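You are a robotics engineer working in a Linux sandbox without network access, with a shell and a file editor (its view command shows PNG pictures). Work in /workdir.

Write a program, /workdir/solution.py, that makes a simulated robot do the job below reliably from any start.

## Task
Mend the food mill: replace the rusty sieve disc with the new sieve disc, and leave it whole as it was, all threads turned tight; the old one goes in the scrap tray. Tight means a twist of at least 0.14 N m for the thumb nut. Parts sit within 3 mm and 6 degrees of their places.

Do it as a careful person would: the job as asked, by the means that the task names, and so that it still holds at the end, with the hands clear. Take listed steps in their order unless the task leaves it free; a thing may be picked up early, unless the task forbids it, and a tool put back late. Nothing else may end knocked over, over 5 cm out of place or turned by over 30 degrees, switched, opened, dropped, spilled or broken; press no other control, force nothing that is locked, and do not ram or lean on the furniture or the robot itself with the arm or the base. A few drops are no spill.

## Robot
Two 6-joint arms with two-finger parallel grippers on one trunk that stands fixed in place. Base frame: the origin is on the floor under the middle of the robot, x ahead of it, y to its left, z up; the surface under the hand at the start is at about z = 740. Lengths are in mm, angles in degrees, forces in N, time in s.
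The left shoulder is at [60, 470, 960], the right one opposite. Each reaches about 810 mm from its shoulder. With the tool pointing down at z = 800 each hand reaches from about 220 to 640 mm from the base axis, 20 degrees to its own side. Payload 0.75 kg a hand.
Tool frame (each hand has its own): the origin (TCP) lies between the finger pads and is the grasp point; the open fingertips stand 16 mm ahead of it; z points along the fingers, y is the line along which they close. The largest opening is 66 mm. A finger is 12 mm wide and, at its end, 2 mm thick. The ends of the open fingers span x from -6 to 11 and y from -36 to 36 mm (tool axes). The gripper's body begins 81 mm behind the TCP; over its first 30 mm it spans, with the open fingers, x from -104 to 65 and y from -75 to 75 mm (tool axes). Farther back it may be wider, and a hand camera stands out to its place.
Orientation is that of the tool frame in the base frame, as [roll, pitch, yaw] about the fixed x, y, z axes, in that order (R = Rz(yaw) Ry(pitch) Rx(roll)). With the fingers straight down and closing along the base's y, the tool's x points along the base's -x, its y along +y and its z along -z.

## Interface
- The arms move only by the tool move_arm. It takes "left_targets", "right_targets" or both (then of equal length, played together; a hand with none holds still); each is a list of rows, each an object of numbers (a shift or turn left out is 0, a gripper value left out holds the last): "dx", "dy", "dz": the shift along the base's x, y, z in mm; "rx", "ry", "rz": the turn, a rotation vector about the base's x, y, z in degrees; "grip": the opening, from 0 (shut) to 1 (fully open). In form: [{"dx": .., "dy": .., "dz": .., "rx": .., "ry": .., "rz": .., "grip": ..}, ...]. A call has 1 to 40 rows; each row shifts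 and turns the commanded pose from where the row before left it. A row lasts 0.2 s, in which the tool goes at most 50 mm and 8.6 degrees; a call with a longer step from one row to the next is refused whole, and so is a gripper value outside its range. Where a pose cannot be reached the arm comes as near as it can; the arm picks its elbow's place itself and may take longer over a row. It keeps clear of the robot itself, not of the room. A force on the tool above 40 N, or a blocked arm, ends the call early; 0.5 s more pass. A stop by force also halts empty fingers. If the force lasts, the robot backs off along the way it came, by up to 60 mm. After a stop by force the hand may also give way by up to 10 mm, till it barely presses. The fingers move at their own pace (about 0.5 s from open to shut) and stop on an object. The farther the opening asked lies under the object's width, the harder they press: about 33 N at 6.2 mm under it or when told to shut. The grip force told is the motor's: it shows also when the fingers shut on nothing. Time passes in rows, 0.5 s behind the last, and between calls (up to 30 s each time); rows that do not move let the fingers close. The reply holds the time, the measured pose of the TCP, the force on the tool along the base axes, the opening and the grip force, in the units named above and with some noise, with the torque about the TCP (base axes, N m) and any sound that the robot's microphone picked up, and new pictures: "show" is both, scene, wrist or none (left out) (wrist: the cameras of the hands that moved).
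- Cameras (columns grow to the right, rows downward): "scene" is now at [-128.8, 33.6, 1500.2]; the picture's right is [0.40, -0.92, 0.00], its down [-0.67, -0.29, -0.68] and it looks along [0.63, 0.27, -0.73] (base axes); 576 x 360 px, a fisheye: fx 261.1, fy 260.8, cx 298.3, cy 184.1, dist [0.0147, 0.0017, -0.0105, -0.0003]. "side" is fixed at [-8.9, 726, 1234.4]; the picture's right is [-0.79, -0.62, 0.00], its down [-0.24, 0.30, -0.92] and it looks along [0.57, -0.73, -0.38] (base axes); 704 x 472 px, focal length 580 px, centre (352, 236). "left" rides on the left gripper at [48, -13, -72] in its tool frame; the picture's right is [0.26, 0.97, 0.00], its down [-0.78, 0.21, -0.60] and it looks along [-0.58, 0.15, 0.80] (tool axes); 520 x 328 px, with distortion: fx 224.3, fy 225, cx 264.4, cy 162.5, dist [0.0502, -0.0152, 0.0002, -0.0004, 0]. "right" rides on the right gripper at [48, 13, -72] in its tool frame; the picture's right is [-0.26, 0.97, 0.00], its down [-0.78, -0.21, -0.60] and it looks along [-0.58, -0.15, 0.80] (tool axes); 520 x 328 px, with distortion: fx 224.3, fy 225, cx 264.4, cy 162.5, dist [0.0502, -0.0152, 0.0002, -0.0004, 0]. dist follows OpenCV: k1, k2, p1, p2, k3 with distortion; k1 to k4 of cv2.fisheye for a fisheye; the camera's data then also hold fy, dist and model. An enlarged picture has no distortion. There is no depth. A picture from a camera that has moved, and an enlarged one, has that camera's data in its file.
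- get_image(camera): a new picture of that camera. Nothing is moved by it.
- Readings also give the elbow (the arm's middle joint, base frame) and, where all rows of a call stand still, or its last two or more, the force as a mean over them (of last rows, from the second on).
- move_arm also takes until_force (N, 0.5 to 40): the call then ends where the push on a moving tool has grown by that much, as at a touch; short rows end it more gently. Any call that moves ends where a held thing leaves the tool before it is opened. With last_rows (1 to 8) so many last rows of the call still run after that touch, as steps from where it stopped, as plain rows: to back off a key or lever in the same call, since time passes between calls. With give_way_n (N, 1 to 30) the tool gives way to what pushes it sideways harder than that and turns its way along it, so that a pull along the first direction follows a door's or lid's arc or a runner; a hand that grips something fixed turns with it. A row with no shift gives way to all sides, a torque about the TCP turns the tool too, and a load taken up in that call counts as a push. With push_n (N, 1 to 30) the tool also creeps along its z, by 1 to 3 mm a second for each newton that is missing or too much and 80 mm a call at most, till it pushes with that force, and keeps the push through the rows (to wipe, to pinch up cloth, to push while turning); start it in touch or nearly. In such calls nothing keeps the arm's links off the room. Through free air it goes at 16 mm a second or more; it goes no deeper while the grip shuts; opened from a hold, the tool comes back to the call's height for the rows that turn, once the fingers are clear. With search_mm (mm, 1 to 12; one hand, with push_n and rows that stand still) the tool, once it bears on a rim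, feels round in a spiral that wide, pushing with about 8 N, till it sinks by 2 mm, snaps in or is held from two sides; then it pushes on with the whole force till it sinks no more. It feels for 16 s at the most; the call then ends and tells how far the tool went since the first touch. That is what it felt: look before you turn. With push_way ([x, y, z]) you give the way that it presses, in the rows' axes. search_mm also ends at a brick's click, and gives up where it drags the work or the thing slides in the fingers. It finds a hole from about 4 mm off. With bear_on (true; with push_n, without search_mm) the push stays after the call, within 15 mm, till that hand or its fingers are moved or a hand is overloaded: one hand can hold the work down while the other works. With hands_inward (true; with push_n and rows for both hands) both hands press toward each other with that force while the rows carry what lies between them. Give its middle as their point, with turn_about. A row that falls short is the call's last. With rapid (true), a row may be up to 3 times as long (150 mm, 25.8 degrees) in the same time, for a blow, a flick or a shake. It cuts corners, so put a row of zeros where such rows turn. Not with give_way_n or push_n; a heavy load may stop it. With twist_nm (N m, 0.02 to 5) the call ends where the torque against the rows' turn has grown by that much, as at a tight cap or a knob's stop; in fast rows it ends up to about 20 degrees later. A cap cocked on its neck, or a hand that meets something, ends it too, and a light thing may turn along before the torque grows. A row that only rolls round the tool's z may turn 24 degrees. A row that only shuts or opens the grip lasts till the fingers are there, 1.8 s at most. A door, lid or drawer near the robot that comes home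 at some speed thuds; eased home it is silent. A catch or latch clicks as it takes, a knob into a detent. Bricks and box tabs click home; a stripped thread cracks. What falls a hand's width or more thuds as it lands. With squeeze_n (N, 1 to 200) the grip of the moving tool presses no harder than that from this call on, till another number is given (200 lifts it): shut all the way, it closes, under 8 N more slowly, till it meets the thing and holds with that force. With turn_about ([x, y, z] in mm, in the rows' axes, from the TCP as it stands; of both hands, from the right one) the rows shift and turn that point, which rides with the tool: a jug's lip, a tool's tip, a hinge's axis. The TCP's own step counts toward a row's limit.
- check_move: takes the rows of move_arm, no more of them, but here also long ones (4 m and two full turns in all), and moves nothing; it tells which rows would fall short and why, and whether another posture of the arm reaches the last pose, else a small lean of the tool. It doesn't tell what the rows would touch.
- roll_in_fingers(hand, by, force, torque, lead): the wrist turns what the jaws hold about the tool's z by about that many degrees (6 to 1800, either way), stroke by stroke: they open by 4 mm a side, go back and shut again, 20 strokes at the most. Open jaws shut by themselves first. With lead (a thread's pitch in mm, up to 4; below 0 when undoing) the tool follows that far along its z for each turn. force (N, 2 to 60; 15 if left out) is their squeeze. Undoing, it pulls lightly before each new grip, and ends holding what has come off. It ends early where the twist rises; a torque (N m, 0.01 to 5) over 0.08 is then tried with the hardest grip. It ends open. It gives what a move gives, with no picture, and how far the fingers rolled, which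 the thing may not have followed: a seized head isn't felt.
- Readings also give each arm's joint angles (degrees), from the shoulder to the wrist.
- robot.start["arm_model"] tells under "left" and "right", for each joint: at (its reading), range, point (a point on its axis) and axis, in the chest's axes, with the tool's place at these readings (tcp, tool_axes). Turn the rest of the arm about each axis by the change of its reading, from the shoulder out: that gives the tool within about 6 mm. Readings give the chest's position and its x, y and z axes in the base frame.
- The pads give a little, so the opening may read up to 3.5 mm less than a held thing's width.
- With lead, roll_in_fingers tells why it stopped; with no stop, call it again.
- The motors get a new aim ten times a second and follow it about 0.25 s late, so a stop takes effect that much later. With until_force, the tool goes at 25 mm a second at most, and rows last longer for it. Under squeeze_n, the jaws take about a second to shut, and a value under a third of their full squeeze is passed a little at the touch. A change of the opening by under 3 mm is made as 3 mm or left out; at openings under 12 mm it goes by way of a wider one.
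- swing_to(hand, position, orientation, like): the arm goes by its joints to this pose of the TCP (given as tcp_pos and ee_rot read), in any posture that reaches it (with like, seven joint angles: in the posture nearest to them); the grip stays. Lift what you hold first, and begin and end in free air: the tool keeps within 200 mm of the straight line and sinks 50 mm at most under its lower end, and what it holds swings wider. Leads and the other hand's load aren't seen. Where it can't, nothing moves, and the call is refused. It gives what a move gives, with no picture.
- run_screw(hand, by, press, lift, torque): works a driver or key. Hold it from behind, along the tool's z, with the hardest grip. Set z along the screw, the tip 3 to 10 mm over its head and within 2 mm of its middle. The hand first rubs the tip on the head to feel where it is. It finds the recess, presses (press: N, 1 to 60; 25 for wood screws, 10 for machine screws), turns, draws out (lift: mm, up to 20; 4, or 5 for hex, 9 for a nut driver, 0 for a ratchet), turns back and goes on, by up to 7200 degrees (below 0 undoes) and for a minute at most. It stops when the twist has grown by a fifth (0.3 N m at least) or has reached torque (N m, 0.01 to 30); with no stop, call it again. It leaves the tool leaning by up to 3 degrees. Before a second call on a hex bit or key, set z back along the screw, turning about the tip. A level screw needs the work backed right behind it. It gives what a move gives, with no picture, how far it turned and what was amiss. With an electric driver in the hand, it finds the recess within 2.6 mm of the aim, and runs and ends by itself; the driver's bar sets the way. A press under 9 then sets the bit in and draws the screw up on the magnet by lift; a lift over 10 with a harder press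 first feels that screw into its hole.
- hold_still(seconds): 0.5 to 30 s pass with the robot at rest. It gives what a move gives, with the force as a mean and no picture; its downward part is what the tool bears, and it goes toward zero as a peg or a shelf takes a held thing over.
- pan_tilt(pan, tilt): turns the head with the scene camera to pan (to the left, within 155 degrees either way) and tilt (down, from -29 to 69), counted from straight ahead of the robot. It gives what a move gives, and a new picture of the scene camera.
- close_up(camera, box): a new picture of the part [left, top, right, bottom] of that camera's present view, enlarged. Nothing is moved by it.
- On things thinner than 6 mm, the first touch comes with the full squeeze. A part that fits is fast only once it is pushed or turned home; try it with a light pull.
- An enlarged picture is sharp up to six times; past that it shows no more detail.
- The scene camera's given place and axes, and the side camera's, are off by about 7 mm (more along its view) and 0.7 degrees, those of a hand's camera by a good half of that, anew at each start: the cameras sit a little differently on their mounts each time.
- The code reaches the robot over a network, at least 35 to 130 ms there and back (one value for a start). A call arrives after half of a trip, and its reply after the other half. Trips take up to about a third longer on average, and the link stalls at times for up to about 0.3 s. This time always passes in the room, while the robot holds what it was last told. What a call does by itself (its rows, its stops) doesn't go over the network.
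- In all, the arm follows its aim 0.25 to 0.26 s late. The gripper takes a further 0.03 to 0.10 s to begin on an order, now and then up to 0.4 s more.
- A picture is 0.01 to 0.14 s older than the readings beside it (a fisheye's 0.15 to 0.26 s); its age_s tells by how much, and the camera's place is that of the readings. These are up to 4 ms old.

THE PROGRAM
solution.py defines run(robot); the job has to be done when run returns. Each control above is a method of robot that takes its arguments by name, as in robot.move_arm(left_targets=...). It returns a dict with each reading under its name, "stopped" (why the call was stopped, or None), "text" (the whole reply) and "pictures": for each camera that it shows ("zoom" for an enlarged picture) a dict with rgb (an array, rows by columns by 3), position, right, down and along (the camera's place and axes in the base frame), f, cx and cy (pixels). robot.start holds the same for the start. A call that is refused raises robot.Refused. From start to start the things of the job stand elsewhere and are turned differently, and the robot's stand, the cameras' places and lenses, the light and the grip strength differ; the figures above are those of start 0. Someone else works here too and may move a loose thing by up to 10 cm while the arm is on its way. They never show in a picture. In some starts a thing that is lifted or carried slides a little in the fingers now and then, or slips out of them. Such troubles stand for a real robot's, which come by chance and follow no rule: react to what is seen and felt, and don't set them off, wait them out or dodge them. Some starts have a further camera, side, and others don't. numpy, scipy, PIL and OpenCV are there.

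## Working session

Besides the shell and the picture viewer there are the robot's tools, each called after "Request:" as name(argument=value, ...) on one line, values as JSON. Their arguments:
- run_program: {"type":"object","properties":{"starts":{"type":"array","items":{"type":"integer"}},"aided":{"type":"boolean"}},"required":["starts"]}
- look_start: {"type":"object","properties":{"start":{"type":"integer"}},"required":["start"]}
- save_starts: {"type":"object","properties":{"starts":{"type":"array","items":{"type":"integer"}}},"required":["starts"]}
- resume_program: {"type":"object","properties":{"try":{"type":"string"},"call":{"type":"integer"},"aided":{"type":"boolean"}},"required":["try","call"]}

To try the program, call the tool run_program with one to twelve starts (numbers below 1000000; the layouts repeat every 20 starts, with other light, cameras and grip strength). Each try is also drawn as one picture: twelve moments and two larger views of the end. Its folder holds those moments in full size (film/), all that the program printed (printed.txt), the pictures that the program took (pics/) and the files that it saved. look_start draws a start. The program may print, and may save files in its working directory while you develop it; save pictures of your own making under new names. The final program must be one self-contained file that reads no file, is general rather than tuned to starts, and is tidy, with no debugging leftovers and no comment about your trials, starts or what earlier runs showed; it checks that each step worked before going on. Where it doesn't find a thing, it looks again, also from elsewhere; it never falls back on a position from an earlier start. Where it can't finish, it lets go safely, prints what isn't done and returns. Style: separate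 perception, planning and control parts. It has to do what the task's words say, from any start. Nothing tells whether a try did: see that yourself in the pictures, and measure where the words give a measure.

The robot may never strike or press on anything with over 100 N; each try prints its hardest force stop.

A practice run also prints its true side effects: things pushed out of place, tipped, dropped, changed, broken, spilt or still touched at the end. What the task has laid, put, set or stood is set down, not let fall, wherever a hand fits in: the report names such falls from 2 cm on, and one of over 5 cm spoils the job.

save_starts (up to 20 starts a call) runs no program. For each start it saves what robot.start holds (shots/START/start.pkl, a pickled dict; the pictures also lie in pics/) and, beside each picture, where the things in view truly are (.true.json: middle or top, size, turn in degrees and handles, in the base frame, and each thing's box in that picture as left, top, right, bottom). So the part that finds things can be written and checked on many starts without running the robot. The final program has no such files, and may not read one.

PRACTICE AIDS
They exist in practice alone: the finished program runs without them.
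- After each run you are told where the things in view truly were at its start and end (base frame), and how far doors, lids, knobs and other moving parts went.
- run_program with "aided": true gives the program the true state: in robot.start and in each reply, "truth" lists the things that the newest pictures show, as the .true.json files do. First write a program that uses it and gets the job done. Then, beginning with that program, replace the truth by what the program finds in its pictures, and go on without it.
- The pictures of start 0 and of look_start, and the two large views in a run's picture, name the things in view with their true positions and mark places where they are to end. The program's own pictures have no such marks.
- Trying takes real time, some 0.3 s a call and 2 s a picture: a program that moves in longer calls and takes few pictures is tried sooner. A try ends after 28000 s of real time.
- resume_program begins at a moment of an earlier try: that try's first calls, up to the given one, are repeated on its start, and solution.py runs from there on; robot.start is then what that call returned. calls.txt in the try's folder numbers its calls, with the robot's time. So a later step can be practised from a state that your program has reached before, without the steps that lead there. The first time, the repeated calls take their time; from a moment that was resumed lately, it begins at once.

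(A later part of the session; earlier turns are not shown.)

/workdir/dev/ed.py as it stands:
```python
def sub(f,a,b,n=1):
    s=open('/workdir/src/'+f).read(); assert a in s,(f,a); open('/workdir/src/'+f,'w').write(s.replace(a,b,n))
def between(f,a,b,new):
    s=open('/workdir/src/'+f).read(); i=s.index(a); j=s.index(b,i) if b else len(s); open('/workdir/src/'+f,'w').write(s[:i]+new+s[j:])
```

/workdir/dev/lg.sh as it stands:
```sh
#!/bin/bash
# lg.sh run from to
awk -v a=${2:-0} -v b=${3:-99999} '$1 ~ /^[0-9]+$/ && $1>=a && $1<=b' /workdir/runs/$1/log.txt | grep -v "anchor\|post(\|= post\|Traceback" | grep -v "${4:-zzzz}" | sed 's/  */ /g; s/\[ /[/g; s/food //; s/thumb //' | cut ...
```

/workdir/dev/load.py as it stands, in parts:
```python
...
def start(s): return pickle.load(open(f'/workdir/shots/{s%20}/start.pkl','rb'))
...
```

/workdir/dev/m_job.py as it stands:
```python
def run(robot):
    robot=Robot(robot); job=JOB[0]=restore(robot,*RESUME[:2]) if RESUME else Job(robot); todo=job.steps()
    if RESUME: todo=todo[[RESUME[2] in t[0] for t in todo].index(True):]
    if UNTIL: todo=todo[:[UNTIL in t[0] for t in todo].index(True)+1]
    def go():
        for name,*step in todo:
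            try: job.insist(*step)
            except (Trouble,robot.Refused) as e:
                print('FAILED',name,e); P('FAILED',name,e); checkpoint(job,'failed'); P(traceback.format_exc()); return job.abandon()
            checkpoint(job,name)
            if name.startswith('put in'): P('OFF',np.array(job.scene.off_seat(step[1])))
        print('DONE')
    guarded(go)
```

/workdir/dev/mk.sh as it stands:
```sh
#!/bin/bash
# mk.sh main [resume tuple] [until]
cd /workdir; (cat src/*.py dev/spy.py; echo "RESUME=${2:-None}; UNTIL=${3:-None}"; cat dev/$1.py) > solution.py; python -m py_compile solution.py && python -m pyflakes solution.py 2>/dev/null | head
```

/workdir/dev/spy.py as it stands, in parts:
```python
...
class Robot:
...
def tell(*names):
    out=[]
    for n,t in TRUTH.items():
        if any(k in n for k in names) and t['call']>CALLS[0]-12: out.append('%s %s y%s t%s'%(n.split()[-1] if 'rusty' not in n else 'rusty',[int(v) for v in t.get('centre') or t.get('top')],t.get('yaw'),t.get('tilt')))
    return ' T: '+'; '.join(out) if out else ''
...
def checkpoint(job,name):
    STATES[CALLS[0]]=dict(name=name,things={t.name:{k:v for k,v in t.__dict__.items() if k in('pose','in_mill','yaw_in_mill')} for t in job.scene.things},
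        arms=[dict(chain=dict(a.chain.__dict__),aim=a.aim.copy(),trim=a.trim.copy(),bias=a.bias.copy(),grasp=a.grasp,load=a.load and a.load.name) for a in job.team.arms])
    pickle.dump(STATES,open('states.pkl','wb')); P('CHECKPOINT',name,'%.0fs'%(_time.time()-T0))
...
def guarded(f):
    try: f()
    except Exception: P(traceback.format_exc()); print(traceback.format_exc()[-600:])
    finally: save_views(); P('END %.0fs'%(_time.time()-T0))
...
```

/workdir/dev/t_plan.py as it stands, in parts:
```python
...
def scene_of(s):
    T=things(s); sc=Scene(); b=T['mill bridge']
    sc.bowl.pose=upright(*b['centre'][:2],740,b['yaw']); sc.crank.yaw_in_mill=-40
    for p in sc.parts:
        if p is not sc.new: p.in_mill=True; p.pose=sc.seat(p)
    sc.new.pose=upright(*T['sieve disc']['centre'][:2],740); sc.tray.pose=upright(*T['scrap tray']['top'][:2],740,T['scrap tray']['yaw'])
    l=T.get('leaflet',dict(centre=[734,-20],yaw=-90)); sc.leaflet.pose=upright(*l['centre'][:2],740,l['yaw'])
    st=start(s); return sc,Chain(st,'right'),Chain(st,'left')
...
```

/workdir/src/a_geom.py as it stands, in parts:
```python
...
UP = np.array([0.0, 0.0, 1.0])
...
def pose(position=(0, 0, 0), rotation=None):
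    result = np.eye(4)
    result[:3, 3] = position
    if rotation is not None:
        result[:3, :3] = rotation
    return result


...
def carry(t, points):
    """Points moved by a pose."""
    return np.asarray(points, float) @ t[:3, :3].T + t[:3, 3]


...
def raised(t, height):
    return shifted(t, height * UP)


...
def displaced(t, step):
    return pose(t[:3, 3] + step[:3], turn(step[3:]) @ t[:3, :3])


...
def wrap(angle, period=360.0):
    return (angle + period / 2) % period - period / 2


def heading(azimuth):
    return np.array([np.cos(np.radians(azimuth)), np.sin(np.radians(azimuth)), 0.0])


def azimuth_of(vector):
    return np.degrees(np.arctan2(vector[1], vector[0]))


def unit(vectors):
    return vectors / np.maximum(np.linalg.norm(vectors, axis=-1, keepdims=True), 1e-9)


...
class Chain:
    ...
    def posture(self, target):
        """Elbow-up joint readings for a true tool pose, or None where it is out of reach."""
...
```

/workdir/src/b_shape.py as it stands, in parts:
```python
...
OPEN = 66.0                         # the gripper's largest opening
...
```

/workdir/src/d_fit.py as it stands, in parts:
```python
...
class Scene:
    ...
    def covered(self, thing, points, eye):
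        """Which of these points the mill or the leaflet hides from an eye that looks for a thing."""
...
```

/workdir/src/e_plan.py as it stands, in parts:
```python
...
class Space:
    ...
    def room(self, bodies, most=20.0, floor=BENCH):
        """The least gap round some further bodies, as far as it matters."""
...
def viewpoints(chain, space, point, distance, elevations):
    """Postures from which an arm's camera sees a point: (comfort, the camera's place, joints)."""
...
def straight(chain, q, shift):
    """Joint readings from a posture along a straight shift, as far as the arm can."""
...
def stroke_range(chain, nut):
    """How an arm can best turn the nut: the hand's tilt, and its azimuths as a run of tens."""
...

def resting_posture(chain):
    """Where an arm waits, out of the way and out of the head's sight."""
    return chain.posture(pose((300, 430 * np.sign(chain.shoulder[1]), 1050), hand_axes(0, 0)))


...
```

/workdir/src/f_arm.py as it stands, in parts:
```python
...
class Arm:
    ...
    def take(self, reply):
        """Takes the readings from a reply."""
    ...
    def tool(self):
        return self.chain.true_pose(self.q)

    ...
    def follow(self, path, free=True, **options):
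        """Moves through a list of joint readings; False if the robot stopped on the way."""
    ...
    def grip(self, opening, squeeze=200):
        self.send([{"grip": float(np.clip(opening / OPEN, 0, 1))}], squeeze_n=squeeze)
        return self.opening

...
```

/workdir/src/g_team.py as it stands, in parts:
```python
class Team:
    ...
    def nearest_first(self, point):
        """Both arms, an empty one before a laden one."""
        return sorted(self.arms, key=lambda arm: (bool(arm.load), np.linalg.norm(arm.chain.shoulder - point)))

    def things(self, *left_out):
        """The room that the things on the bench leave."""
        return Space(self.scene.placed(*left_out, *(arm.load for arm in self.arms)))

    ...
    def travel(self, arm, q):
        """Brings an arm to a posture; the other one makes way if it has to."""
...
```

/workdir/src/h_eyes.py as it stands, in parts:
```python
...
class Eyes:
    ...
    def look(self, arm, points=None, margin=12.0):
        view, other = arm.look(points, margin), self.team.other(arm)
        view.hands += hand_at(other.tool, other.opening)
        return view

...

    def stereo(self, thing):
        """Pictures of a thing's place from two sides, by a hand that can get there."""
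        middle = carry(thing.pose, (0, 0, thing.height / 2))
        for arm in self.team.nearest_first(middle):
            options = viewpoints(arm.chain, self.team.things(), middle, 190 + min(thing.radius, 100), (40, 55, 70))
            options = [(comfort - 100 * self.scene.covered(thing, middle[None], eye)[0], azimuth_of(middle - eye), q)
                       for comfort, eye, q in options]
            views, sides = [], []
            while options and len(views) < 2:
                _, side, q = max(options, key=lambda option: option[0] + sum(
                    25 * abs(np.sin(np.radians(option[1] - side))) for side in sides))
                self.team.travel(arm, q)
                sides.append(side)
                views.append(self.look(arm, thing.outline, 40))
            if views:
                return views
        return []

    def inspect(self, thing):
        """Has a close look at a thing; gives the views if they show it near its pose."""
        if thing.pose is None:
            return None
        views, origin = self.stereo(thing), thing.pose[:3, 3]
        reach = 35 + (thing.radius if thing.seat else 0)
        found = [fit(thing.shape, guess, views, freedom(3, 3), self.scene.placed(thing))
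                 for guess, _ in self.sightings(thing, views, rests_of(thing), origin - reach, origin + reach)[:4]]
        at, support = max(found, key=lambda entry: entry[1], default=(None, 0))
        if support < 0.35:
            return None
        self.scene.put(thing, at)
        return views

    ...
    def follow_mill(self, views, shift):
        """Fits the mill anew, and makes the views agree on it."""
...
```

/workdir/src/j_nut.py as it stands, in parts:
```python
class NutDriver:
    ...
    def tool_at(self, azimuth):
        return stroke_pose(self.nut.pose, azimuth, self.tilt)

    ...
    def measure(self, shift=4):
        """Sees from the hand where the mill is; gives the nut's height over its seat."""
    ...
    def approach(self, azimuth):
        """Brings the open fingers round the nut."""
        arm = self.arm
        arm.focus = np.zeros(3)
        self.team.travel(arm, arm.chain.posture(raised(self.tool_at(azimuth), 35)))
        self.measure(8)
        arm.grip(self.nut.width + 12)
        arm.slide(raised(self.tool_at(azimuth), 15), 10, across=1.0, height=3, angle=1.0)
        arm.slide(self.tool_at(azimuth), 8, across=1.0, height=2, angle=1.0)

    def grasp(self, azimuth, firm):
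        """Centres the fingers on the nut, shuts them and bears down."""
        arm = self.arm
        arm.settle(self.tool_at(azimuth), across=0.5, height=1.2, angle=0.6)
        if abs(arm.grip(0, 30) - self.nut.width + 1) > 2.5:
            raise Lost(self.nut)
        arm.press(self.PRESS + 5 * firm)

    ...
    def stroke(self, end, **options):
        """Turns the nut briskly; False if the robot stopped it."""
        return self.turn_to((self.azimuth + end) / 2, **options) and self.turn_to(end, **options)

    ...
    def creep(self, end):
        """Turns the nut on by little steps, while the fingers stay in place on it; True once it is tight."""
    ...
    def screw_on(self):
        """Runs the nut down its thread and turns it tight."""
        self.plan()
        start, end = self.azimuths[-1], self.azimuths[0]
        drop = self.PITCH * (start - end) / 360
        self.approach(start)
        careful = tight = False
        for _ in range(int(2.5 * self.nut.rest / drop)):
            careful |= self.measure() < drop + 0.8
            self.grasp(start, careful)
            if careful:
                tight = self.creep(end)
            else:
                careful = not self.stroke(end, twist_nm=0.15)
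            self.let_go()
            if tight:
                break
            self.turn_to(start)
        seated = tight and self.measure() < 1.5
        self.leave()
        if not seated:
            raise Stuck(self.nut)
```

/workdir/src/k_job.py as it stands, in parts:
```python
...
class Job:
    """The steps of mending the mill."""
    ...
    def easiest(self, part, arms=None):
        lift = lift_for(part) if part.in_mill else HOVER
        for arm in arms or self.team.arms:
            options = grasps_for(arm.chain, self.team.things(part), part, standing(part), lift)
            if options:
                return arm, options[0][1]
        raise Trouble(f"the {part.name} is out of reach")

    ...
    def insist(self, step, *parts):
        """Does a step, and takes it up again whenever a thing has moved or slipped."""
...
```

```bash
cd /workdir; for s in 2 3 4 5 6 7 8 9; do echo "== $s"; grep -h "STOP\|SOUND\|recover(\|swing_crank(\|set_up(\|OFF\|^ *[0-9]* *END\|FAILED\|calibrated" runs/032_start$s/log.txt | sed 's/  */ /g' | cut -c1-110; done
```

```text
== 2
 56 calibrated 24 0.12658455674230787 [-0. 0.07 -0.57 3.48 1.39 -2.75 0. -0. 0.26 0.11 0.28 0.76 0.94 0.55 0.2
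 332 STOP move_arm stopped in row 8 (right hand): the held thing left the tool; the commanded pose is now the 
 332 recover(new disc)
 348 recover(new disc)
 421 OFF [ 0.33 -0.72 1.13 0. ]
 482 OFF [ 1.33 0.36 0.68 -1.28]
 528 OFF [ 1.7 -0.55 0.67 -0.08]
 573 OFF [1.12 0.08 3.93 0.03]
 760 END 876s
== 3
 56 calibrated 24 0.11335401691301442 [-0. 0.53 -0.23 0.1 2.41 -1.63 0. -0. -0.18 -0.02 -0.45 -1.8 2.03 3.26 0
 416 OFF [ 0.43 -0.64 0.65 0. ]
 488 OFF [1.35 0.17 0.59 0.42]
 552 OFF [ 0.29 -0.39 0.3 0.34]
 609 OFF [ 0.95 -0.68 2.47 1.72]
 683 STOP move_arm stopped in row 12 (right hand): the torque grew by the amount asked; the commanded pose is 
 882 swing_crank(4.25)
 914 END 1093s
== 4
 56 calibrated 24 0.11935535409727469 [ 0. 0.45 0.06 5.31 1.37 0.26 -0. 0. -0.02 0.41 -0.46 2.12 -4.57 4.41 -0
 195 STOP move_arm stopped in row 6 (right hand): the held thing left the tool; the commanded pose is now the 
 195 recover(crank)
 213 set_up(crank)
 213 FAILED take out the crank the crank has fallen so that it can't be taken
 self.set_up(part)
 214 END 386s
== 5
 56 calibrated 24 0.13026096576327623 [-0. -0.12 0.02 2.61 -0.6 1.88 0. -0. 0.22 0.07 0.07 -4.91 1.72 -2.22 -0
 415 OFF [ 1.13 -1.29 0.8 0. ]
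 481 OFF [ 1.15 -0.33 0.35 -0.37]
 541 OFF [ 1.88 -0.37 1.11 -0.07]
 594 OFF [0.92 0.27 2.91 0.78]
 775 swing_crank(3.01)
 811 END 914s
== 6
 56 calibrated 24 0.1986095823495122 [-0. -0.03 0.05 -0.78 1.03 -0.63 0. 0. -0.96 -0.15 -0.14 2.07 -2.79 2.4 0
 380 OFF [ 0.66 -1.1 0.57 0. ]
 437 OFF [ 0.5 0.15 0.12 -0.24]
 529 OFF [ 0.67 -0.85 0.19 -0.11]
 599 OFF [ 1.5 -1.52 3.07 1.65]
 809 swing_crank(4.36)
 839 END 974s
== 7
 56 calibrated 24 0.15072571368054005 [-0. -0.22 -0.76 3.44 2.34 -0.7 0. -0. -1.52 0.28 0.52 2.23 -4.75 -8.05 
 383 OFF [ 1. -1.69 0.36 0. ]
 442 OFF [ 0.29 -0.54 0.17 -0.17]
 493 OFF [ 0.7 -0.89 0.86 -0.22]
 546 OFF [ 1.23 -0.05 3.28 0.97]
 726 END 865s
== 8
 56 calibrated 24 0.1015765919124222 [ 0. 0.01 -0.03 -2.69 0.26 -0.6 -0. 0. 0.9 -0.18 0.09 1.51 1.76 2.64 -0.0
 387 OFF [ 0.73 -0.61 0.37 0. ]
 392 recover(paddle)
 482 OFF [ 0.6 -0.52 0.26 0.15]
 534 OFF [ 0.63 -0.54 0.41 -0.16]
 598 OFF [ 0.59 -0.04 2.88 2.19]
 786 swing_crank(3.96)
 824 END 943s
== 9
 56 calibrated 24 0.11833047836594988 [ 0. -0.41 0.28 -2.63 1.43 0.49 -0. 0. 0.1 -0.23 0.3 1.66 -0.11 0.73 0.2
 68 FAILED take off the thumb nut the left arm can't reach its goal
 70 END 209s
```

```bash
cd /workdir; W=190 dev/lg.sh 032_start4 178 214; W=190 dev/lg.sh 032_start9 60 80; grep -A16 Traceback runs/032_start9/log.txt | grep -v "^ *r=f\|in g$" | cut -c1-150
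```

```text
 178 grip(right, 43.90) -> 44.10 F[0.3 2.3 -0.2]
 179 withdraw(right, nut) -> None F[1.1 -0.7 -1.1]
 179 = lay_aside None T: bowl [365, 0, 821] y-65.0 t0
 179 = remove None T: bowl [365, 0, 821] y-65.0 t0; nut [374, -212, 748] y-154.0 t0
 179 CHECKPOINT take off the nut 332s
 179 remove(crank)
 179 take(crank, function)
 179 pick(right, crank, <3.4 -0.6 24.9 y-10.0 l154.0>)
 180 locate(right, crank, 8)
 181 refit(mill, [V47], arr) -> True s0.66 d[-0.16 -0.41 0. 0. 0. -0.07] <363.4 -31.0 740.0 y-63.3 l0.0>
 181 refit(crank, [V47], arr) -> True s0.60 d[0.2 0.41 -1.59 0.72 -1.12 3.31] <363.6 -30.4 864.1 y-100.2 l3.4>
 182 grip(right, 37.60) -> 37.20 F[-0.8 -0.3 -1.4]
 183 settle(right, <362.0 -34.5 913.0 y-110.2 l154.0>) -> 0.91 [-1.07 -0.84 -1.04 -0.44 0.17 0.11]
 183 locate(right, crank, 3)
 184 refit(mill, [V48], arr) -> True s0.63 d[0.34 0.26 0. 0. 0. 0.01] <363.7 -30.8 740.0 y-63.2 l0.0>
 184 refit(crank, [V48], arr) -> True s0.68 d[0.34 0.57 -0.5 0.43 0.21 0.02] <364.3 -29.6 863.6 y-100.2 l3.7>
 185 settle(right, <362.7 -33.8 896.5 y-110.2 l154.0>) -> 0.51 [0.07 -0.46 -1.43 -0.39 0.18 -0.27]
 190 settle(right, <362.7 -33.8 888.5 y-110.2 l154.0>) -> 0.99 [0.2 -0.56 -0.69 -0.26 0.03 -0.25]
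 191 grip(right, 0) -> 22.70 F[0.7 -0.1 -0.7]
 195 STOP move_arm stopped in row 6 (right hand): the held thing left the tool; the commanded pose is now the measured one
 195 !! lift Dropped [the crank is not where it was]
 195 !! pick Dropped [the crank is not where it was]
 195 !! take Dropped [the crank is not where it was]
 195 !! remove Dropped [the crank is not where it was]
 195 recover(crank)
 197 grip(right, 40) -> 39.90 F[-1. -1.5 -0.8]
 199 inspect(mill)
 203 sightings(mill, [V49,V50], [<0.0 0.0 0.0 y0.0 l0.0>], [328.71 -65.79 705. ], [398.71 4.21 775. ]) -> [[<363.0 -31.1 740.0 y-63.2 l0.0>,0.65],[<363.4 -30.7 740.0 y-63.3 l0.0>,0.63],[<363
 203 = inspect [V49,V50] 
 203 fit_on_spindle(crank, [V49,V50], [0,4,8,12]) -> [<363.2 -30.9 863.6 y-62.2 l2.5>,0.16] 
 203 find(crank)
 209 sightings(crank, [V52,V53,V54], [<0.0 0.0 0.0 y0.0 l0.0>,<0.0 0.0 64.8 y0.0 l82.1>,<0.0 0.0 23.6 y-51.8 l150.2>,<0.0 0.0 23.6 y51.8 l150.2>,<0.0 0.0 11.8 y1.0 l90.0>]) -> [[<364.3 73.6 
 209 inspect(crank)
 213 sightings(crank, [V55,V56], [<0.0 0.0 0.0 y0.0 l0.0>,<0.0 0.0 64.8 y0.0 l82.1>,<0.0 0.0 23.6 y-51.8 l150.2>,<0.0 0.0 23.6 y51.8 l150.2>,<0.0 0.0 11.8 y1.0 l90.0>], [261.52 -29.23 660.85
 213 = inspect [V55,V56] 
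 213 = find [V55,V56] 
 213 remove(crank)
 213 take(crank, function)
 213 set_up(crank)
 213 !! set_up Trouble [the crank has fallen so that it can't be taken]
 213 !! take Trouble [the crank has fallen so that it can't be taken]
 213 !! remove Trouble [the crank has fallen so that it can't be taken]
 213 FAILED take out the crank the crank has fallen so that it can't be taken
 213 CHECKPOINT failed 383s
 213 abandon()
 214 END 386s
 60 sightings(mill, [V28,V29], [<0.0 0.0 0.0 y0.0 l0.0>], [367.14 -29.33 705. ], [437.14 40.67 775. ]) -> [[<409.2 2.4 740.0 y-91.7 l0.0>,0.47],[<409.4 3.0 740.0 y-91.4 l0.0>,0.41],[<409.5 3
 60 = inspect [V28,V29] 
 60 fit_on_spindle(crank, [V28,V29]) -> [<409.2 2.5 865.1 y-131.8 l3.3>,0.54] 
 60 fit_on_spindle(paddle, [V28,V29]) -> [<409.3 2.7 776.6 y-91.4 l1.0>,0.54] 
 60 inspect(new disc)
 64 sightings(new disc, [V30,V31], [<0.0 0.0 0.0 y0.0 l0.0>,<0.0 0.0 27.9 y93.8 l151.6>,<0.0 0.0 26.3 y180.0 l180.0>], [326.86 -308.28 651.9 ], [503.06 -132.08 828.1 ]) -> [[<420.4 -222.7 74
 64 = inspect [V30,V31] 
 64 inspect(scrap tray)
 68 sightings(scrap tray, [V32,V33], [<0.0 0.0 0.0 y0.0 l0.0>], [383.47 254.86 705. ], [453.47 324.86 775. ]) -> [[<430.6 287.5 740.0 y89.1 l0.0>,0.75],[<430.0 288.3 740.0 y89.2 l0.0>,0.70]]
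 68 = inspect [V32,V33] 
 68 CHECKPOINT find the things 206s
 68 unscrew()
 68 approach(-130)
 68 !! approach Trouble [the left arm can't reach its goal]
 68 !! unscrew Trouble [the left arm can't reach its goal]
 68 FAILED take off the nut the left arm can't reach its goal
 68 CHECKPOINT failed 206s
 68 abandon()
 70 END 209s
  68  Traceback (most recent call last):
  File "solution.py", line 2211, in go
    try: job.insist(*step)
         ~~~~~~~~~~^^^^^^^
  File "solution.py", line 2047, in insist
    return step(*parts)
  File "solution.py", line 1966, in unfasten
    self.driver.unscrew()
    ~~~~~~~~~~~~~~~~~~~^^
    try: r=f(self,*a,**k)
           ~^^^^^^^^^^^^^
  File "solution.py", line 1855, in unscrew
    self.approach(start)
    ~~~~~~~~~~~~~^^^^^^^
    try: r=f(self,*a,**k)
```

View /workdir/runs/032_start4/film.png

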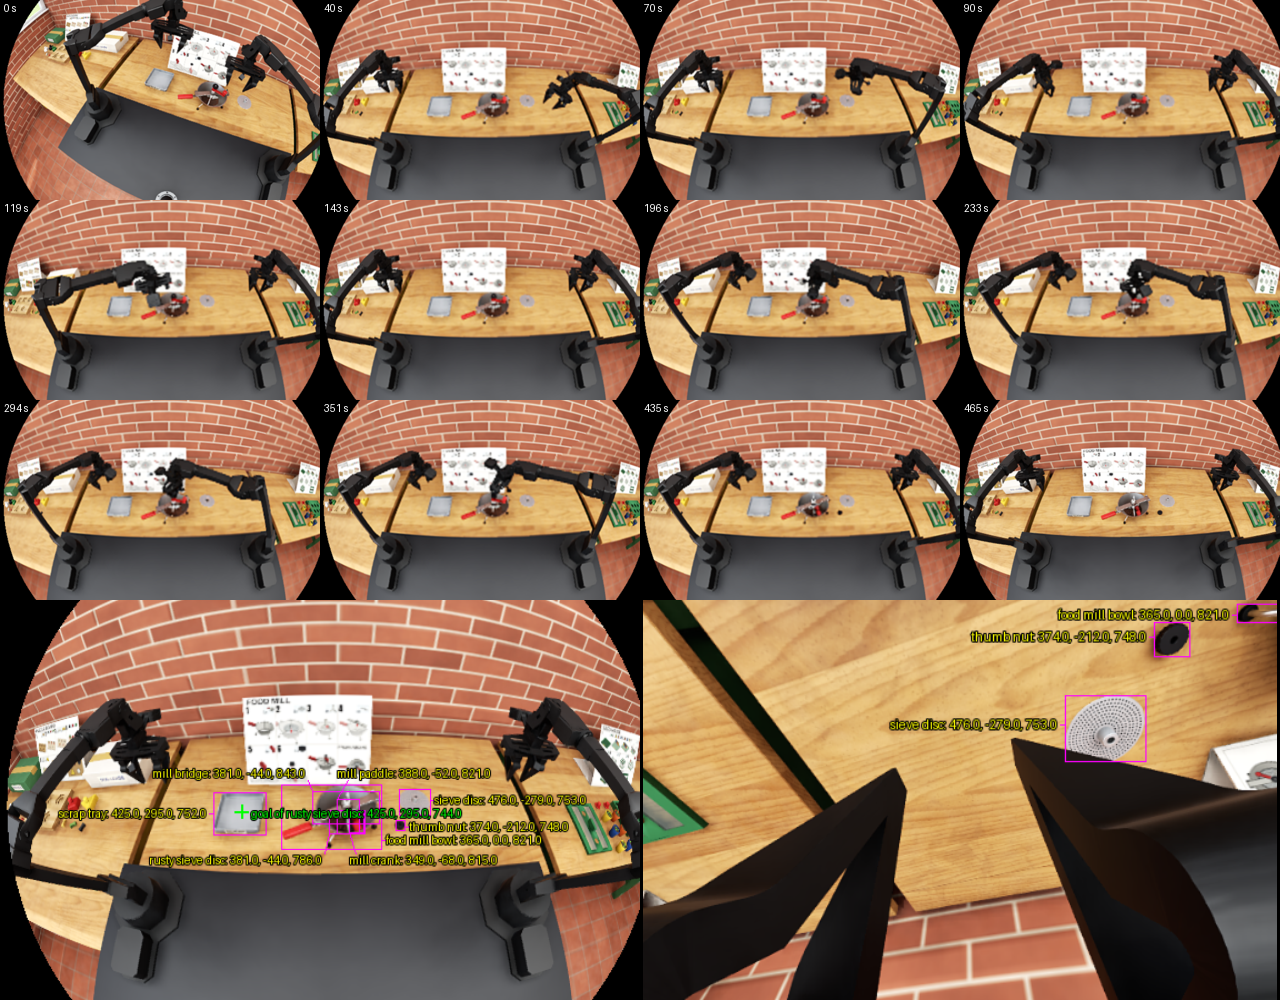

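```bash
cd /workdir; W=190 dev/lg.sh 032_start2 325 372 | grep -v "settle\|!! take\|!! install"; W=190 dev/lg.sh 032_start8 388 410; cat dev/sv.py; cd dev; python sv.py 032_start4 "[49,50,53,55,56]" 1 3
```

```text
 329 grip(right, 0) -> 19.70 F[0.3 0.1 0. ]
 332 STOP move_arm stopped in row 8 (right hand): the held thing left the tool; the commanded pose is now the measured one
 332 !! lift Dropped [the new disc is not where it was]
 332 !! pick Dropped [the new disc is not where it was]
 332 recover(new disc)
 334 grip(right, 40) -> 40.00 F[-1.8 -0.4 0.5]
 336 find(new disc)
 342 sightings(new disc, [V68,V69,V70], [<0.0 0.0 0.0 y0.0 l0.0>,<0.0 0.0 27.9 y93.8 l151.6>,<0.0 0.0 26.3 y180.0 l180.0>]) -> [[<539.9 -378.3 766.3 y-179.9 l180.0>,0.59],[<561.8 -391.5 740.
 342 inspect(new disc)
 346 sightings(new disc, [V71,V72], [<0.0 0.0 0.0 y0.0 l0.0>,<0.0 0.0 27.9 y93.8 l151.6>,<0.0 0.0 26.3 y180.0 l180.0>], [451.84 -466.4 678.2 ], [628.04 -290.2 854.4 ]) -> [[<531.8 -370.8 740
 346 = inspect [V71,V72] 
 346 = find [V71,V72] 
 346 install(new disc)
 346 take(new disc, method)
 346 pick(right, new disc, <-1.2 -3.3 29.9 y-110.0 l154.0>)
 347 locate(right, new disc, 8)
 348 refit(new disc, [V73], arr) -> False s0.08 d[1.41 4.32 0.08 0. 0. 0.01] <532.1 -370.4 740.0 y-0.1 l0.0>
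 348 !! locate Lost [the new disc is not where it was]
 348 !! pick Lost [the new disc is not where it was]
 348 recover(new disc)
 348 find(new disc)
 353 sightings(new disc, [V75,V76,V77], [<0.0 0.0 0.0 y0.0 l0.0>,<0.0 0.0 27.9 y93.8 l151.6>,<0.0 0.0 26.3 y180.0 l180.0>]) -> [[<553.8 -457.7 766.3 y-180.0 l180.0>,0.57],[<575.6 -473.8 740.
 353 inspect(new disc)
 357 sightings(new disc, [V78,V79], [<0.0 0.0 0.0 y0.0 l0.0>,<0.0 0.0 27.9 y93.8 l151.6>,<0.0 0.0 26.3 y180.0 l180.0>], [465.68 -545.79 678.2 ], [641.88 -369.59 854.4 ]) -> [[<547.4 -450.6 7
 357 = inspect [V78,V79] 
 357 = find [V78,V79] 
 357 install(new disc)
 357 take(new disc, method)
 357 pick(right, new disc, <-1.7 3.0 29.9 y120.0 l154.0>)
 358 locate(right, new disc, 8)
 359 refit(new disc, [V80], arr) -> True s0.64 d[0.01 -0.2 -0.81 0. 0. -0.07] <547.6 -450.7 739.2 y-0.1 l0.0>
 360 grip(right, 34.20) -> 34.00 F[3.3 1.9 -1.2]
 361 locate(right, new disc, 3)
 362 refit(new disc, [V81], arr) -> True s0.62 d[0.03 0.11 -0.23 0. 0. -0.11] <547.6 -450.6 739.0 y-0.1 l0.0>
 366 grip(right, 0) -> 19.50 F[-1.3 -0.9 -0.3]
 369 lift(right) -> None F[0.1 0.3 -1.6]
 369 = take right T: bowl [429, -99, 821] y-128.0 t0; disc [549, -463, 795] y42.0 t0; rusty [526, 244, 757] y-46.0 t0
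 369 thread_on(right)
 370 feel_grip(right)
 371 refit(new disc, [V82], arr) -> True s0.64 d[0.08 0.51 0.08 -0.27 -0.07 -0.01] <391.1 -123.4 914.7 y162.5 l0.4>
 371 = feel_grip True 
 388 locate(right, paddle, 8)
 389 refit(paddle, [V76], arr) -> True s0.70 d[-1.9 0.01 -0.75 0. 0. 0.01] <384.6 -539.9 739.3 y-122.5 l0.0>
 390 grip(right, 32.20) -> 31.00 F[2. 0.8 -0.7]
 391 settle(right, <385.3 -536.5 850.7 y77.5 l154.0>) -> 0.93 [-0.96 -1.01 -1.98 -0.01 0.42 0.17]
 391 locate(right, paddle, 3)
 392 refit(paddle, [V77], arr) -> False s0.05 d[-0.43 0.25 -0.04 0. 0. -0.05] <384.6 -539.9 739.3 y-122.5 l0.0>
 392 !! locate Lost [the paddle is not where it was]
 392 !! pick Lost [the paddle is not where it was]
 392 !! take Lost [the paddle is not where it was]
 392 !! install Lost [the paddle is not where it was]
 392 recover(paddle)
 394 grip(right, 45.00) -> 45.10 F[0.8 0. -0.3]
 395 find(paddle)
 401 sightings(paddle, [V79,V80,V81], [<0.0 0.0 0.0 y0.0 l0.0>,<0.0 0.0 49.7 y180.0 l118.4>,<0.0 0.0 28.8 y-37.5 l103.2>,<0.0 0.0 87.7 y180.0 l180.0>]) -> [[<302.4 -538.6 740.0 y-2.0 l0.0>,0
 401 inspect(paddle)
 405 sightings(paddle, [V82,V83], [<0.0 0.0 0.0 y0.0 l0.0>,<0.0 0.0 49.7 y180.0 l118.4>,<0.0 0.0 28.8 y-37.5 l103.2>,<0.0 0.0 87.7 y180.0 l180.0>], [216.37 -624.59 653.96], [388.44 -452.51 8
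 405 = inspect [V82,V83] 
 405 = find [V82,V83] 
 405 install(paddle)
 405 take(paddle, method)
 405 pick(right, paddle, <-3.3 -1.2 87.4 y-160.0 l154.0>)
 406 locate(right, paddle, 8)
 407 refit(paddle, [V84], arr) -> True s0.72 d[-0.26 0.11 -0.57 0. 0. -0.01] <300.7 -551.1 739.4 y-122.9 l0.0>
 408 grip(right, 32.20) -> 32.00 F[1.7 -0.9 -0.5]
 410 settle(right, <301.5 -547.7 850.9 y77.1 l154.0>) -> 0.82 [0.48 -1.13 0.1 0.02 -0.17 0.13]
 410 locate(right, paddle, 3)
from load import *
import sys
run=sys.argv[1]; vs=views(run); sc=Scene(); by={t.name:t for t in sc.things}; ims=[]
K=float(sys.argv[3]) if len(sys.argv)>3 else 1.2
for n in eval(sys.argv[2]):
    v=[x for x in vs if x.n==n][0]; fits=getattr(v,'fits',{})
    k=K*520/max(v.rgb.shape[:2])
    im=cv2.resize((255*(v.rgb/255.)**.7).astype(np.uint8),None,fx=k,fy=k,interpolation=cv2.INTER_CUBIC); txt='V%d c%d %s'%(n,v.call,v.side)
    for i,(name,(g,at,s,steps,others)) in enumerate(fits.items()):
        p,a,t,l=seen_edges(by[name].shape,at,v,[(by[o].shape,t) for o,t in others])
        for x in (v.project(p)+.5)*k-.5: cv2.circle(im,tuple(np.round(x*16).astype(int)),14,[(0,255,0),(255,0,255),(0,255,255),(255,255,0)][i%4],-1,cv2.LINE_AA,4)
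        txt+=' %s %.2f'%(name.split()[-1],s)
    cv2.putText(im,txt,(4,16),0,0.5,(0,0,0),3); cv2.putText(im,txt,(4,16),0,0.5,(255,255,0),1); ims.append(im)
sheet(ims,min(len(ims),int(sys.argv[4]) if len(sys.argv)>4 else 3))
```

View /tmp/m.png

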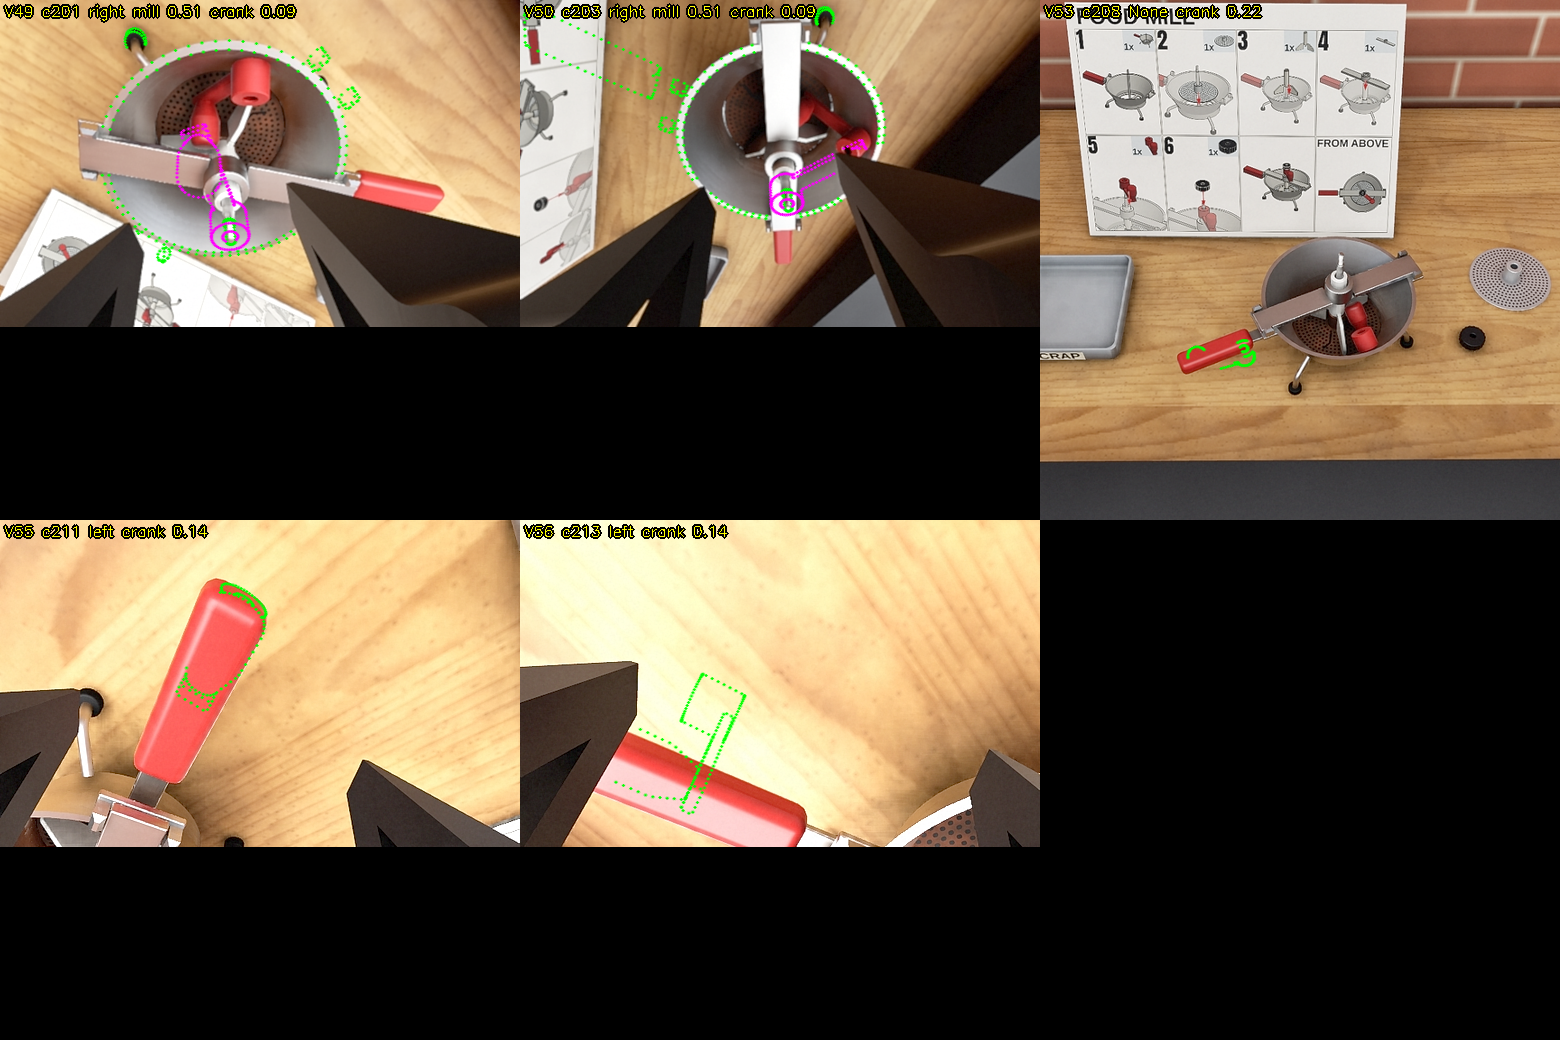

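```bash
cd /workdir; W=150 dev/lg.sh 032_start3 660 914 'refit\|settle\|grip(' | awk 'NR<14 || /measure|creep|STOP|swing|fit_on|press/ || /Tz0\.[1-9]/' | head -90; cd dev; cat layouts.py | head -20; timeout 500 python - <<'EOF'
from t_plan import *
for s in range(20):
    sc,R,L=scene_of(s); print(s,sc.bowl.pose[:2,3],[(a,b[:1],len(b)) for a,b in (stroke_range(ch,raised(sc.nut.pose,6)) for ch in(R,L))])
EOF
```

```text
 662 measure() -> 5.96 T: bowl [388, -100, 821] y-117.0 t0; crank [338, -152, 883] y-155.0 t4; nut [363, -140, 900] y-64.0 t0
 667 press(right, 7.00) -> None F[3.5 3. 7.6]
 668 turn_to(49.98) -> True az50.1 F[0.7 0.2 2.3] Tz0.03
 669 turn_to(-100) -> True az-99.8 F[1.2 2.4 10.8] Tz0.01
 672 turn_to(200) -> True az200.0 F[0.1 -1.1 -0.8] Tz0.00
 673 measure() -> 5.09 T: bowl [388, -101, 821] y-117.0 t0; crank [338, -153, 883] y-155.0 t4; nut [363, -140, 899] y-3.0 t0
 681 press(right, 7.00) -> None F[1.8 2.1 9.3]
 682 turn_to(49.93) -> True az50.0 F[-0.2 -0.1 6.6] Tz0.02
 683 STOP move_arm stopped in row 12 (right hand): the torque grew by the amount asked; the commanded pose is now the measured one
 683 turn_to(-100) -> False az-99.9 F[0.7 -0.3 1.1] Tz0.01
 686 turn_to(200) -> True az200.4 F[-1.1 -0.5 -0.7] Tz0.02
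 687 measure() -> 4.19 T: bowl [388, -102, 821] y-118.0 t0; crank [337, -153, 883] y-155.0 t4; nut [363, -141, 898] y61.0 t0
 691 press(right, 12.00) -> None F[2. 3.9 11.4]
 691 creep(-100)
 717 = creep False 
 721 measure() -> 3.99 T: bowl [386, -104, 821] y-117.0 t0; crank [336, -157, 883] y-152.0 t4; nut [362, -144, 897] y116.0 t0
 727 press(right, 12.00) -> None F[4.6 5.7 16.3]
 727 creep(-100)
 753 = creep False 
 757 measure() -> 2.63 T: bowl [385, -104, 821] y-117.0 t0; crank [336, -158, 883] y-151.0 t4; nut [361, -144, 897] y177.0 t0
 763 press(right, 12.00) -> None F[3.3 3.5 15.6]
 763 creep(-100)
 781 turn_to(-15.57, 6) -> True az-15.4 F[2.7 3.6 11.6] Tz0.10
 789 = creep False 
 793 measure() -> 1.68 T: bowl [385, -105, 821] y-117.0 t0; crank [335, -159, 883] y-150.0 t4; nut [360, -145, 896] y-127.0 t0
 798 press(right, 12.00) -> None F[2.8 4. 10.8]
 798 creep(-100)
 823 = creep False 
 827 measure() -> 0.94 T: bowl [384, -106, 821] y-117.0 t0; crank [335, -159, 883] y-150.0 t4; nut [360, -145, 895] y-66.0 t0
 831 press(right, 12.00) -> None F[1.9 3.4 11.7]
 831 creep(-100)
 856 = creep False 
 860 measure() -> 0.02 T: bowl [384, -106, 821] y-117.0 t0; crank [334, -160, 883] y-151.0 t3; nut [359, -146, 894] y-4.0 t0
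 862 press(right, 12.00) -> None F[5.1 5.1 14.4]
 862 creep(-100)
 867 turn_to(139.61, 6) -> True az140.1 F[3. 4. 12.4] Tz0.16
 868 turn_to(136.14, 6) -> True az136.8 F[5.4 4.9 14.5] Tz0.23
 869 turn_to(132.79, 6) -> True az133.7 F[5.5 4.7 14.9] Tz0.21
 870 turn_to(129.71, 6) -> True az130.6 F[5.6 6.1 15.5] Tz0.22
 871 turn_to(126.58, 6) -> True az127.6 F[5.2 5.1 15.4] Tz0.30
 872 turn_to(125.63, 6) -> True az126.9 F[5.5 5.1 14.5] Tz0.28
 873 turn_to(122.88, 6) -> True az124.6 F[7. 6.4 14. ] Tz0.45
 874 turn_to(122.56, 6) -> True az124.4 F[6.9 4.8 12.4] Tz0.46
 874 = creep True 
 877 measure() -> -0.06 T: bowl [383, -107, 821] y-117.0 t0; crank [334, -160, 883] y-153.0 t3; nut [359, -146, 894] y-67.0 t0
 882 fit_on_spindle(crank, [V139,V140]) -> [<351.2 -145.5 865.8 y-152.2 l1.8>,0.64] 
 882 swing_crank(4.25)
 892 fit_on_spindle(crank, [V141,V142]) -> [<351.1 -145.3 865.5 y-156.7 l2.3>,0.70] 
 894 measure(8) -> 0.54 T: bowl [383, -107, 821] y-117.0 t0; crank [333, -157, 883] y-157.0 t3; nut [359, -146, 894] y-67.0 t0
 899 measure() -> -0.16 T: bowl [383, -107, 821] y-117.0 t0; crank [333, -157, 883] y-157.0 t3; nut [359, -146, 894] y-67.0 t0
 901 press(right, 12.00) -> None F[2.2 3.1 15.4]
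 901 creep(-100)
 902 turn_to(188.10, 6) -> True az188.8 F[3.4 3.9 14.2] Tz0.19
 903 turn_to(184.83, 6) -> True az186.7 F[3.3 5.7 14.4] Tz0.42
 904 turn_to(184.71, 6) -> True az186.6 F[4.7 4.6 14.7] Tz0.44
 904 = creep True 
 907 measure() -> -0.54 T: bowl [383, -107, 821] y-117.0 t0; crank [333, -157, 883] y-157.0 t3; nut [359, -146, 894] y-67.0 t0
 912 fit_on_spindle(crank, [V146,V147]) -> [<351.0 -145.4 865.9 y-156.8 l2.1>,0.66] 
from load import *
import json
def things(s):
    T={}
    for f in glob.glob(f'/workdir/shots/{s%20}/pics/*.true.json'):
        for t in json.load(open(f))['things']:
            T.setdefault(t['name'],{}).update(t)
    return T
if __name__=='__main__':
  for s in range(20):
    T=things(s); c=np.array(T['mill bridge']['centre'][:2]); d=np.array(T['sieve disc']['centre'][:2]) if 'sieve disc' in T else np.zeros(2)
    st=start(s); R=Chain(st,'right').shoulder; L=Chain(st,'left').shoulder
    tr=T.get('scrap tray',{}); tr=np.array((tr.get('top') or tr.get('centre') or [0,0])[:2])
    print(s,c,'yaw',T['mill bridge']['yaw'],'rR %.0f rL %.0f'%(np.linalg.norm(c-R[:2]),np.linalg.norm(c-L[:2])),'disc',d,'%.0f'%np.linalg.norm(d-R[:2]),'tray',tr,'%.0f'%np.linalg.norm(tr-L[:2]),'leaf',T.get('leaflet',{}).get('centre'),T.get('leaflet',{}).get('yaw'),R)
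0 [467. -83.] [(0, [-110], 32), (None, [], 0)]
1 [353. -33.] [(0, [-100], 32), (8, [-140], 17)]
2 [ 398. -133.] [(0, [-110], 32), (None, [], 0)]
3 [ 368. -135.] [(0, [-100], 31), (None, [], 0)]
4 [381. -43.] [(0, [-100], 32), (16, [-120], 13)]
5 [ 440. -103.] [(0, [-110], 32), (None, [], 0)]
6 [ 373. -145.] [(0, [-110], 32), (None, [], 0)]
7 [ 367. -136.] [(0, [-100], 31), (None, [], 0)]
8 [ 368. -158.] [(0, [-110], 32), (None, [], 0)]
9 [408.   9.] [(8, [-360], 12), (0, [-200], 31)]
10 [ 386. -128.] [(0, [-110], 32), (None, [], 0)]
11 [ 385. -110.] [(0, [-100], 31), (None, [], 0)]
12 [ 349. -134.] [(0, [-100], 31), (None, [], 0)]
13 [ 415. -105.] [(0, [-110], 32), (None, [], 0)]
14 [422. -80.] [(0, [-100], 31), (None, [], 0)]
15 [ 362. -154.] [(0, [-110], 32), (None, [], 0)]
16 [ 403. -185.] [(0, [-110], 31), (None, [], 0)]
17 [ 382. -116.] [(0, [-100], 31), (None, [], 0)]
18 [ 361. -128.] [(0, [-100], 31), (None, [], 0)]
19 [424. -81.] [(0, [-110], 32), (None, [], 0)]
```

```bash
cd /workdir/dev; cat > e1.py <<'EOF'
from ed import *
sub('j_nut.py','''            careful |= self.measure() < drop + 0.8
            self.grasp(start, careful)
            if careful:
                tight = self.creep(end)
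            else:
                careful = not self.stroke(end, twist_nm=0.15)
''','''            careful = self.measure() < drop + 0.8 or checked
            self.grasp(start, careful)
            tight = careful and self.creep(end)
            checked = not careful and not self.stroke(end, twist_nm=0.2)
''')
sub('j_nut.py','careful = tight = False','checked = tight = False')
sub('j_nut.py','''        self.team.travel(arm, arm.chain.posture(raised(self.tool_at(azimuth), 35)))
''','''        self.team.travel(arm, posture_over(arm.chain, self.tool_at(azimuth), 35))
''')
sub('e_plan.py','''def resting_posture(chain):''','''def posture_over(chain, tool, height):
    """A posture at some height over a pose; near the end of the arm's reach, the fingers lean outward."""
    outward = azimuth_of(tool[:3, 3] - chain.shoulder)
    for lean in (0, 4, 8, 12):
        q = chain.posture(displaced(tool, np.r_[height * UP, lean * heading(outward - 90)]))
        if chain.room(q) > 3:
            return q


def resting_posture(chain):''')
between('h_eyes.py','    def stereo(self, thing):','    def inspect(self, thing):','''    def circle(self, thing, count=2, elevations=(40, 55, 70)):
        """Pictures of a thing's place from several sides, by a hand that can get there."""
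        middle = carry(thing.pose, (0, 0, thing.height / 2))
        for arm in self.team.nearest_first(middle):
            options = viewpoints(arm.chain, self.team.things(), middle, 190 + min(thing.radius, 100), elevations)
            options = [(comfort - 100 * self.scene.covered(thing, middle[None], eye)[0], azimuth_of(middle - eye), q)
                       for comfort, eye, q in options]
            views, sides = [], []
            while options and len(views) < count:
                _, side, q = max(options, key=lambda option: option[0] + 0.4 * min(
                    [90] + [abs(wrap(option[1] - side)) for side in sides]))
                self.team.travel(arm, q)
                sides.append(side)
                views.append(self.look(arm, thing.outline, 40 * (thing.radius < 150)))
            if views:
                return views
        return []

''')
sub('h_eyes.py','self.stereo(thing)','self.circle(thing)')
open('m_drop.py','w').write('''def run(robot):
    robot=Robot(robot); job=JOB[0]=Job(robot); sc=job.scene; rng=np.random.default_rng(int(abs(robot.start['left_tcp_pos'][0])*10)); DATA=[]
    def peer(tag):
        vs=job.eyes.circle(sc.bowl,4,(55,70)); job.eyes.follow_mill(vs,4)
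        DATA.append(dict(tag=tag,views=[v.n for v in vs],truth={n:dict(t) for n,t in TRUTH.items()},call=CALLS[0],things={t.name:(t.pose,t.in_mill) for t in sc.things}))
        pickle.dump(DATA,open('data.pkl','wb')); print(tag,tell('nut','crank','paddle')); checkpoint(job,tag)
    def drop(part,arms=None):
        arm=job.take(part,lambda p:job.easiest(p,arms))
        arm.follow(straight(arm.chain,arm.q,rng.uniform(0,15)*UP+rng.uniform(8,45)*unit(unit((arm.chain.shoulder-arm.tool[:3,3])*(1,1,0))+rng.normal(size=3)*(.7,.7,0))))
        arm.load=None; arm.grip(OPEN); part.pose=None; arm.follow(straight(arm.chain,arm.q,20*UP))
    def go():
        job.insist(job.eyes.survey); job.insist(job.driver.unscrew)
        drop(sc.nut,[job.driver.arm]); peer('nut')
        drop(sc.crank); peer('crank')
        job.insist(job.remove,sc.bridge); peer('nobridge')
        job.insist(job.remove,sc.paddle); peer('nopaddle')
    guarded(go)
''')
EOF
python e1.py; rm e1.py; cd ..; dev/mk.sh m_drop; cat dev/load.py
```

```text
import pickle,glob,time
for f in sorted(glob.glob('/workdir/src/*.py')): exec(open(f).read())
from PIL import Image
np.set_printoptions(precision=2,suppress=True,linewidth=200)
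def mkview(d):
    if 'png' in d: d=dict(d,rgb=cv2.imdecode(d['png'],1))
    v=View.__new__(View); v.__dict__.update(d); v.hands=hand_at(d['hand'],d['opening'])[:2] if d.get('hand') is not None else [((FINGERS[-1],FINGERS[1],PALM)[i%3 if i<2 else (i-2)%3],t) for i,t in enumerate(d.get('hand_poses',[]))]; v.tensor=None; return v
def start(s): return pickle.load(open(f'/workdir/shots/{s%20}/start.pkl','rb'))
def sheet(ims,cols,name='/tmp/m.png'):
    h=max(i.shape[0] for i in ims); w=max(i.shape[1] for i in ims)
    ims=[cv2.copyMakeBorder(i,0,h-i.shape[0],0,w-i.shape[1],0) for i in ims]
    while len(ims)%cols: ims.append(ims[0]*0)
    Image.fromarray(np.vstack([np.hstack(ims[i:i+cols]) for i in range(0,len(ims),cols)])).save(name)
def views(run): return [mkview(d) for d in pickle.load(open(f'/workdir/runs/{run}/views.pkl','rb'))]
def onplane(v,px,z):
    r=v.pose[:3,:3]@np.r_[(np.array(px)-v.centre)/v.focal,1]; return v.eye+r*(z-v.eye[2])/r[2]
def rectify(v,frame,us,vs_,k=3,grid=10,gain=1.0):
    """frame: pose; picture of its x-y plane"""
    U,V=np.meshgrid(np.arange(us[0],us[1],1/k),np.arange(vs_[0],vs_[1],1/k))
    im=sample(v.rgb,v.project(carry(frame,np.stack([U,V,0*U],-1))))
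    im=(255*(im/255.)**gain).astype(np.uint8); ov=im.copy()
    for u in range(int(np.ceil(us[0]/grid))*grid,us[1],grid):
        x=int(round((u-us[0])*k)); cv2.line(ov,(x,0),(x,9999),(0,255,255) if u%(5*grid) else (255,255,0),1)
        if u%(2*grid)==0: cv2.putText(im,str(u),(x-8,10),0,0.35,(255,255,0),1); cv2.putText(ov,str(u),(x-8,10),0,0.35,(255,255,0),1)
    for u in range(int(np.ceil(vs_[0]/grid))*grid,vs_[1],grid):
        y=int(round((u-vs_[0])*k)); cv2.line(ov,(0,y),(9999,y),(0,255,255) if u%(5*grid) else (255,255,0),1)
        if u%(2*grid)==0: cv2.putText(im,str(u),(0,y+3),0,0.35,(255,255,0),1); cv2.putText(ov,str(u),(0,y+3),0,0.35,(255,255,0),1)
    return cv2.addWeighted(im,.75,ov,.25,0)
XZ=pose((0,0,0),np.array([[1,0,0],[0,0,1],[0,-1,0.]]).T); YZ=pose((0,0,0),np.array([[0,1,0],[0,0,1],[1,0,0.]]).T)

def overlay(v,items,k=1,gain=.7,text=None):
    im=cv2.resize((255*(v.rgb/255.)**gain).astype(np.uint8),None,fx=k,fy=k,interpolation=cv2.INTER_CUBIC)
    for i,(sh,at) in enumerate(items):
        p,a,t,l=seen_edges(sh,at,v,[o for j,o in enumerate(items) if j!=i])
        for x in (v.project(p)+.5)*k-.5: cv2.circle(im,tuple(np.round(x*16).astype(int)),14,[(0,255,0),(255,0,255),(0,255,255),(255,255,0)][i%4],-1,cv2.LINE_AA,4)
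    if text: cv2.putText(im,text,(4,16),0,0.5,(255,255,0),2)
    return im
```

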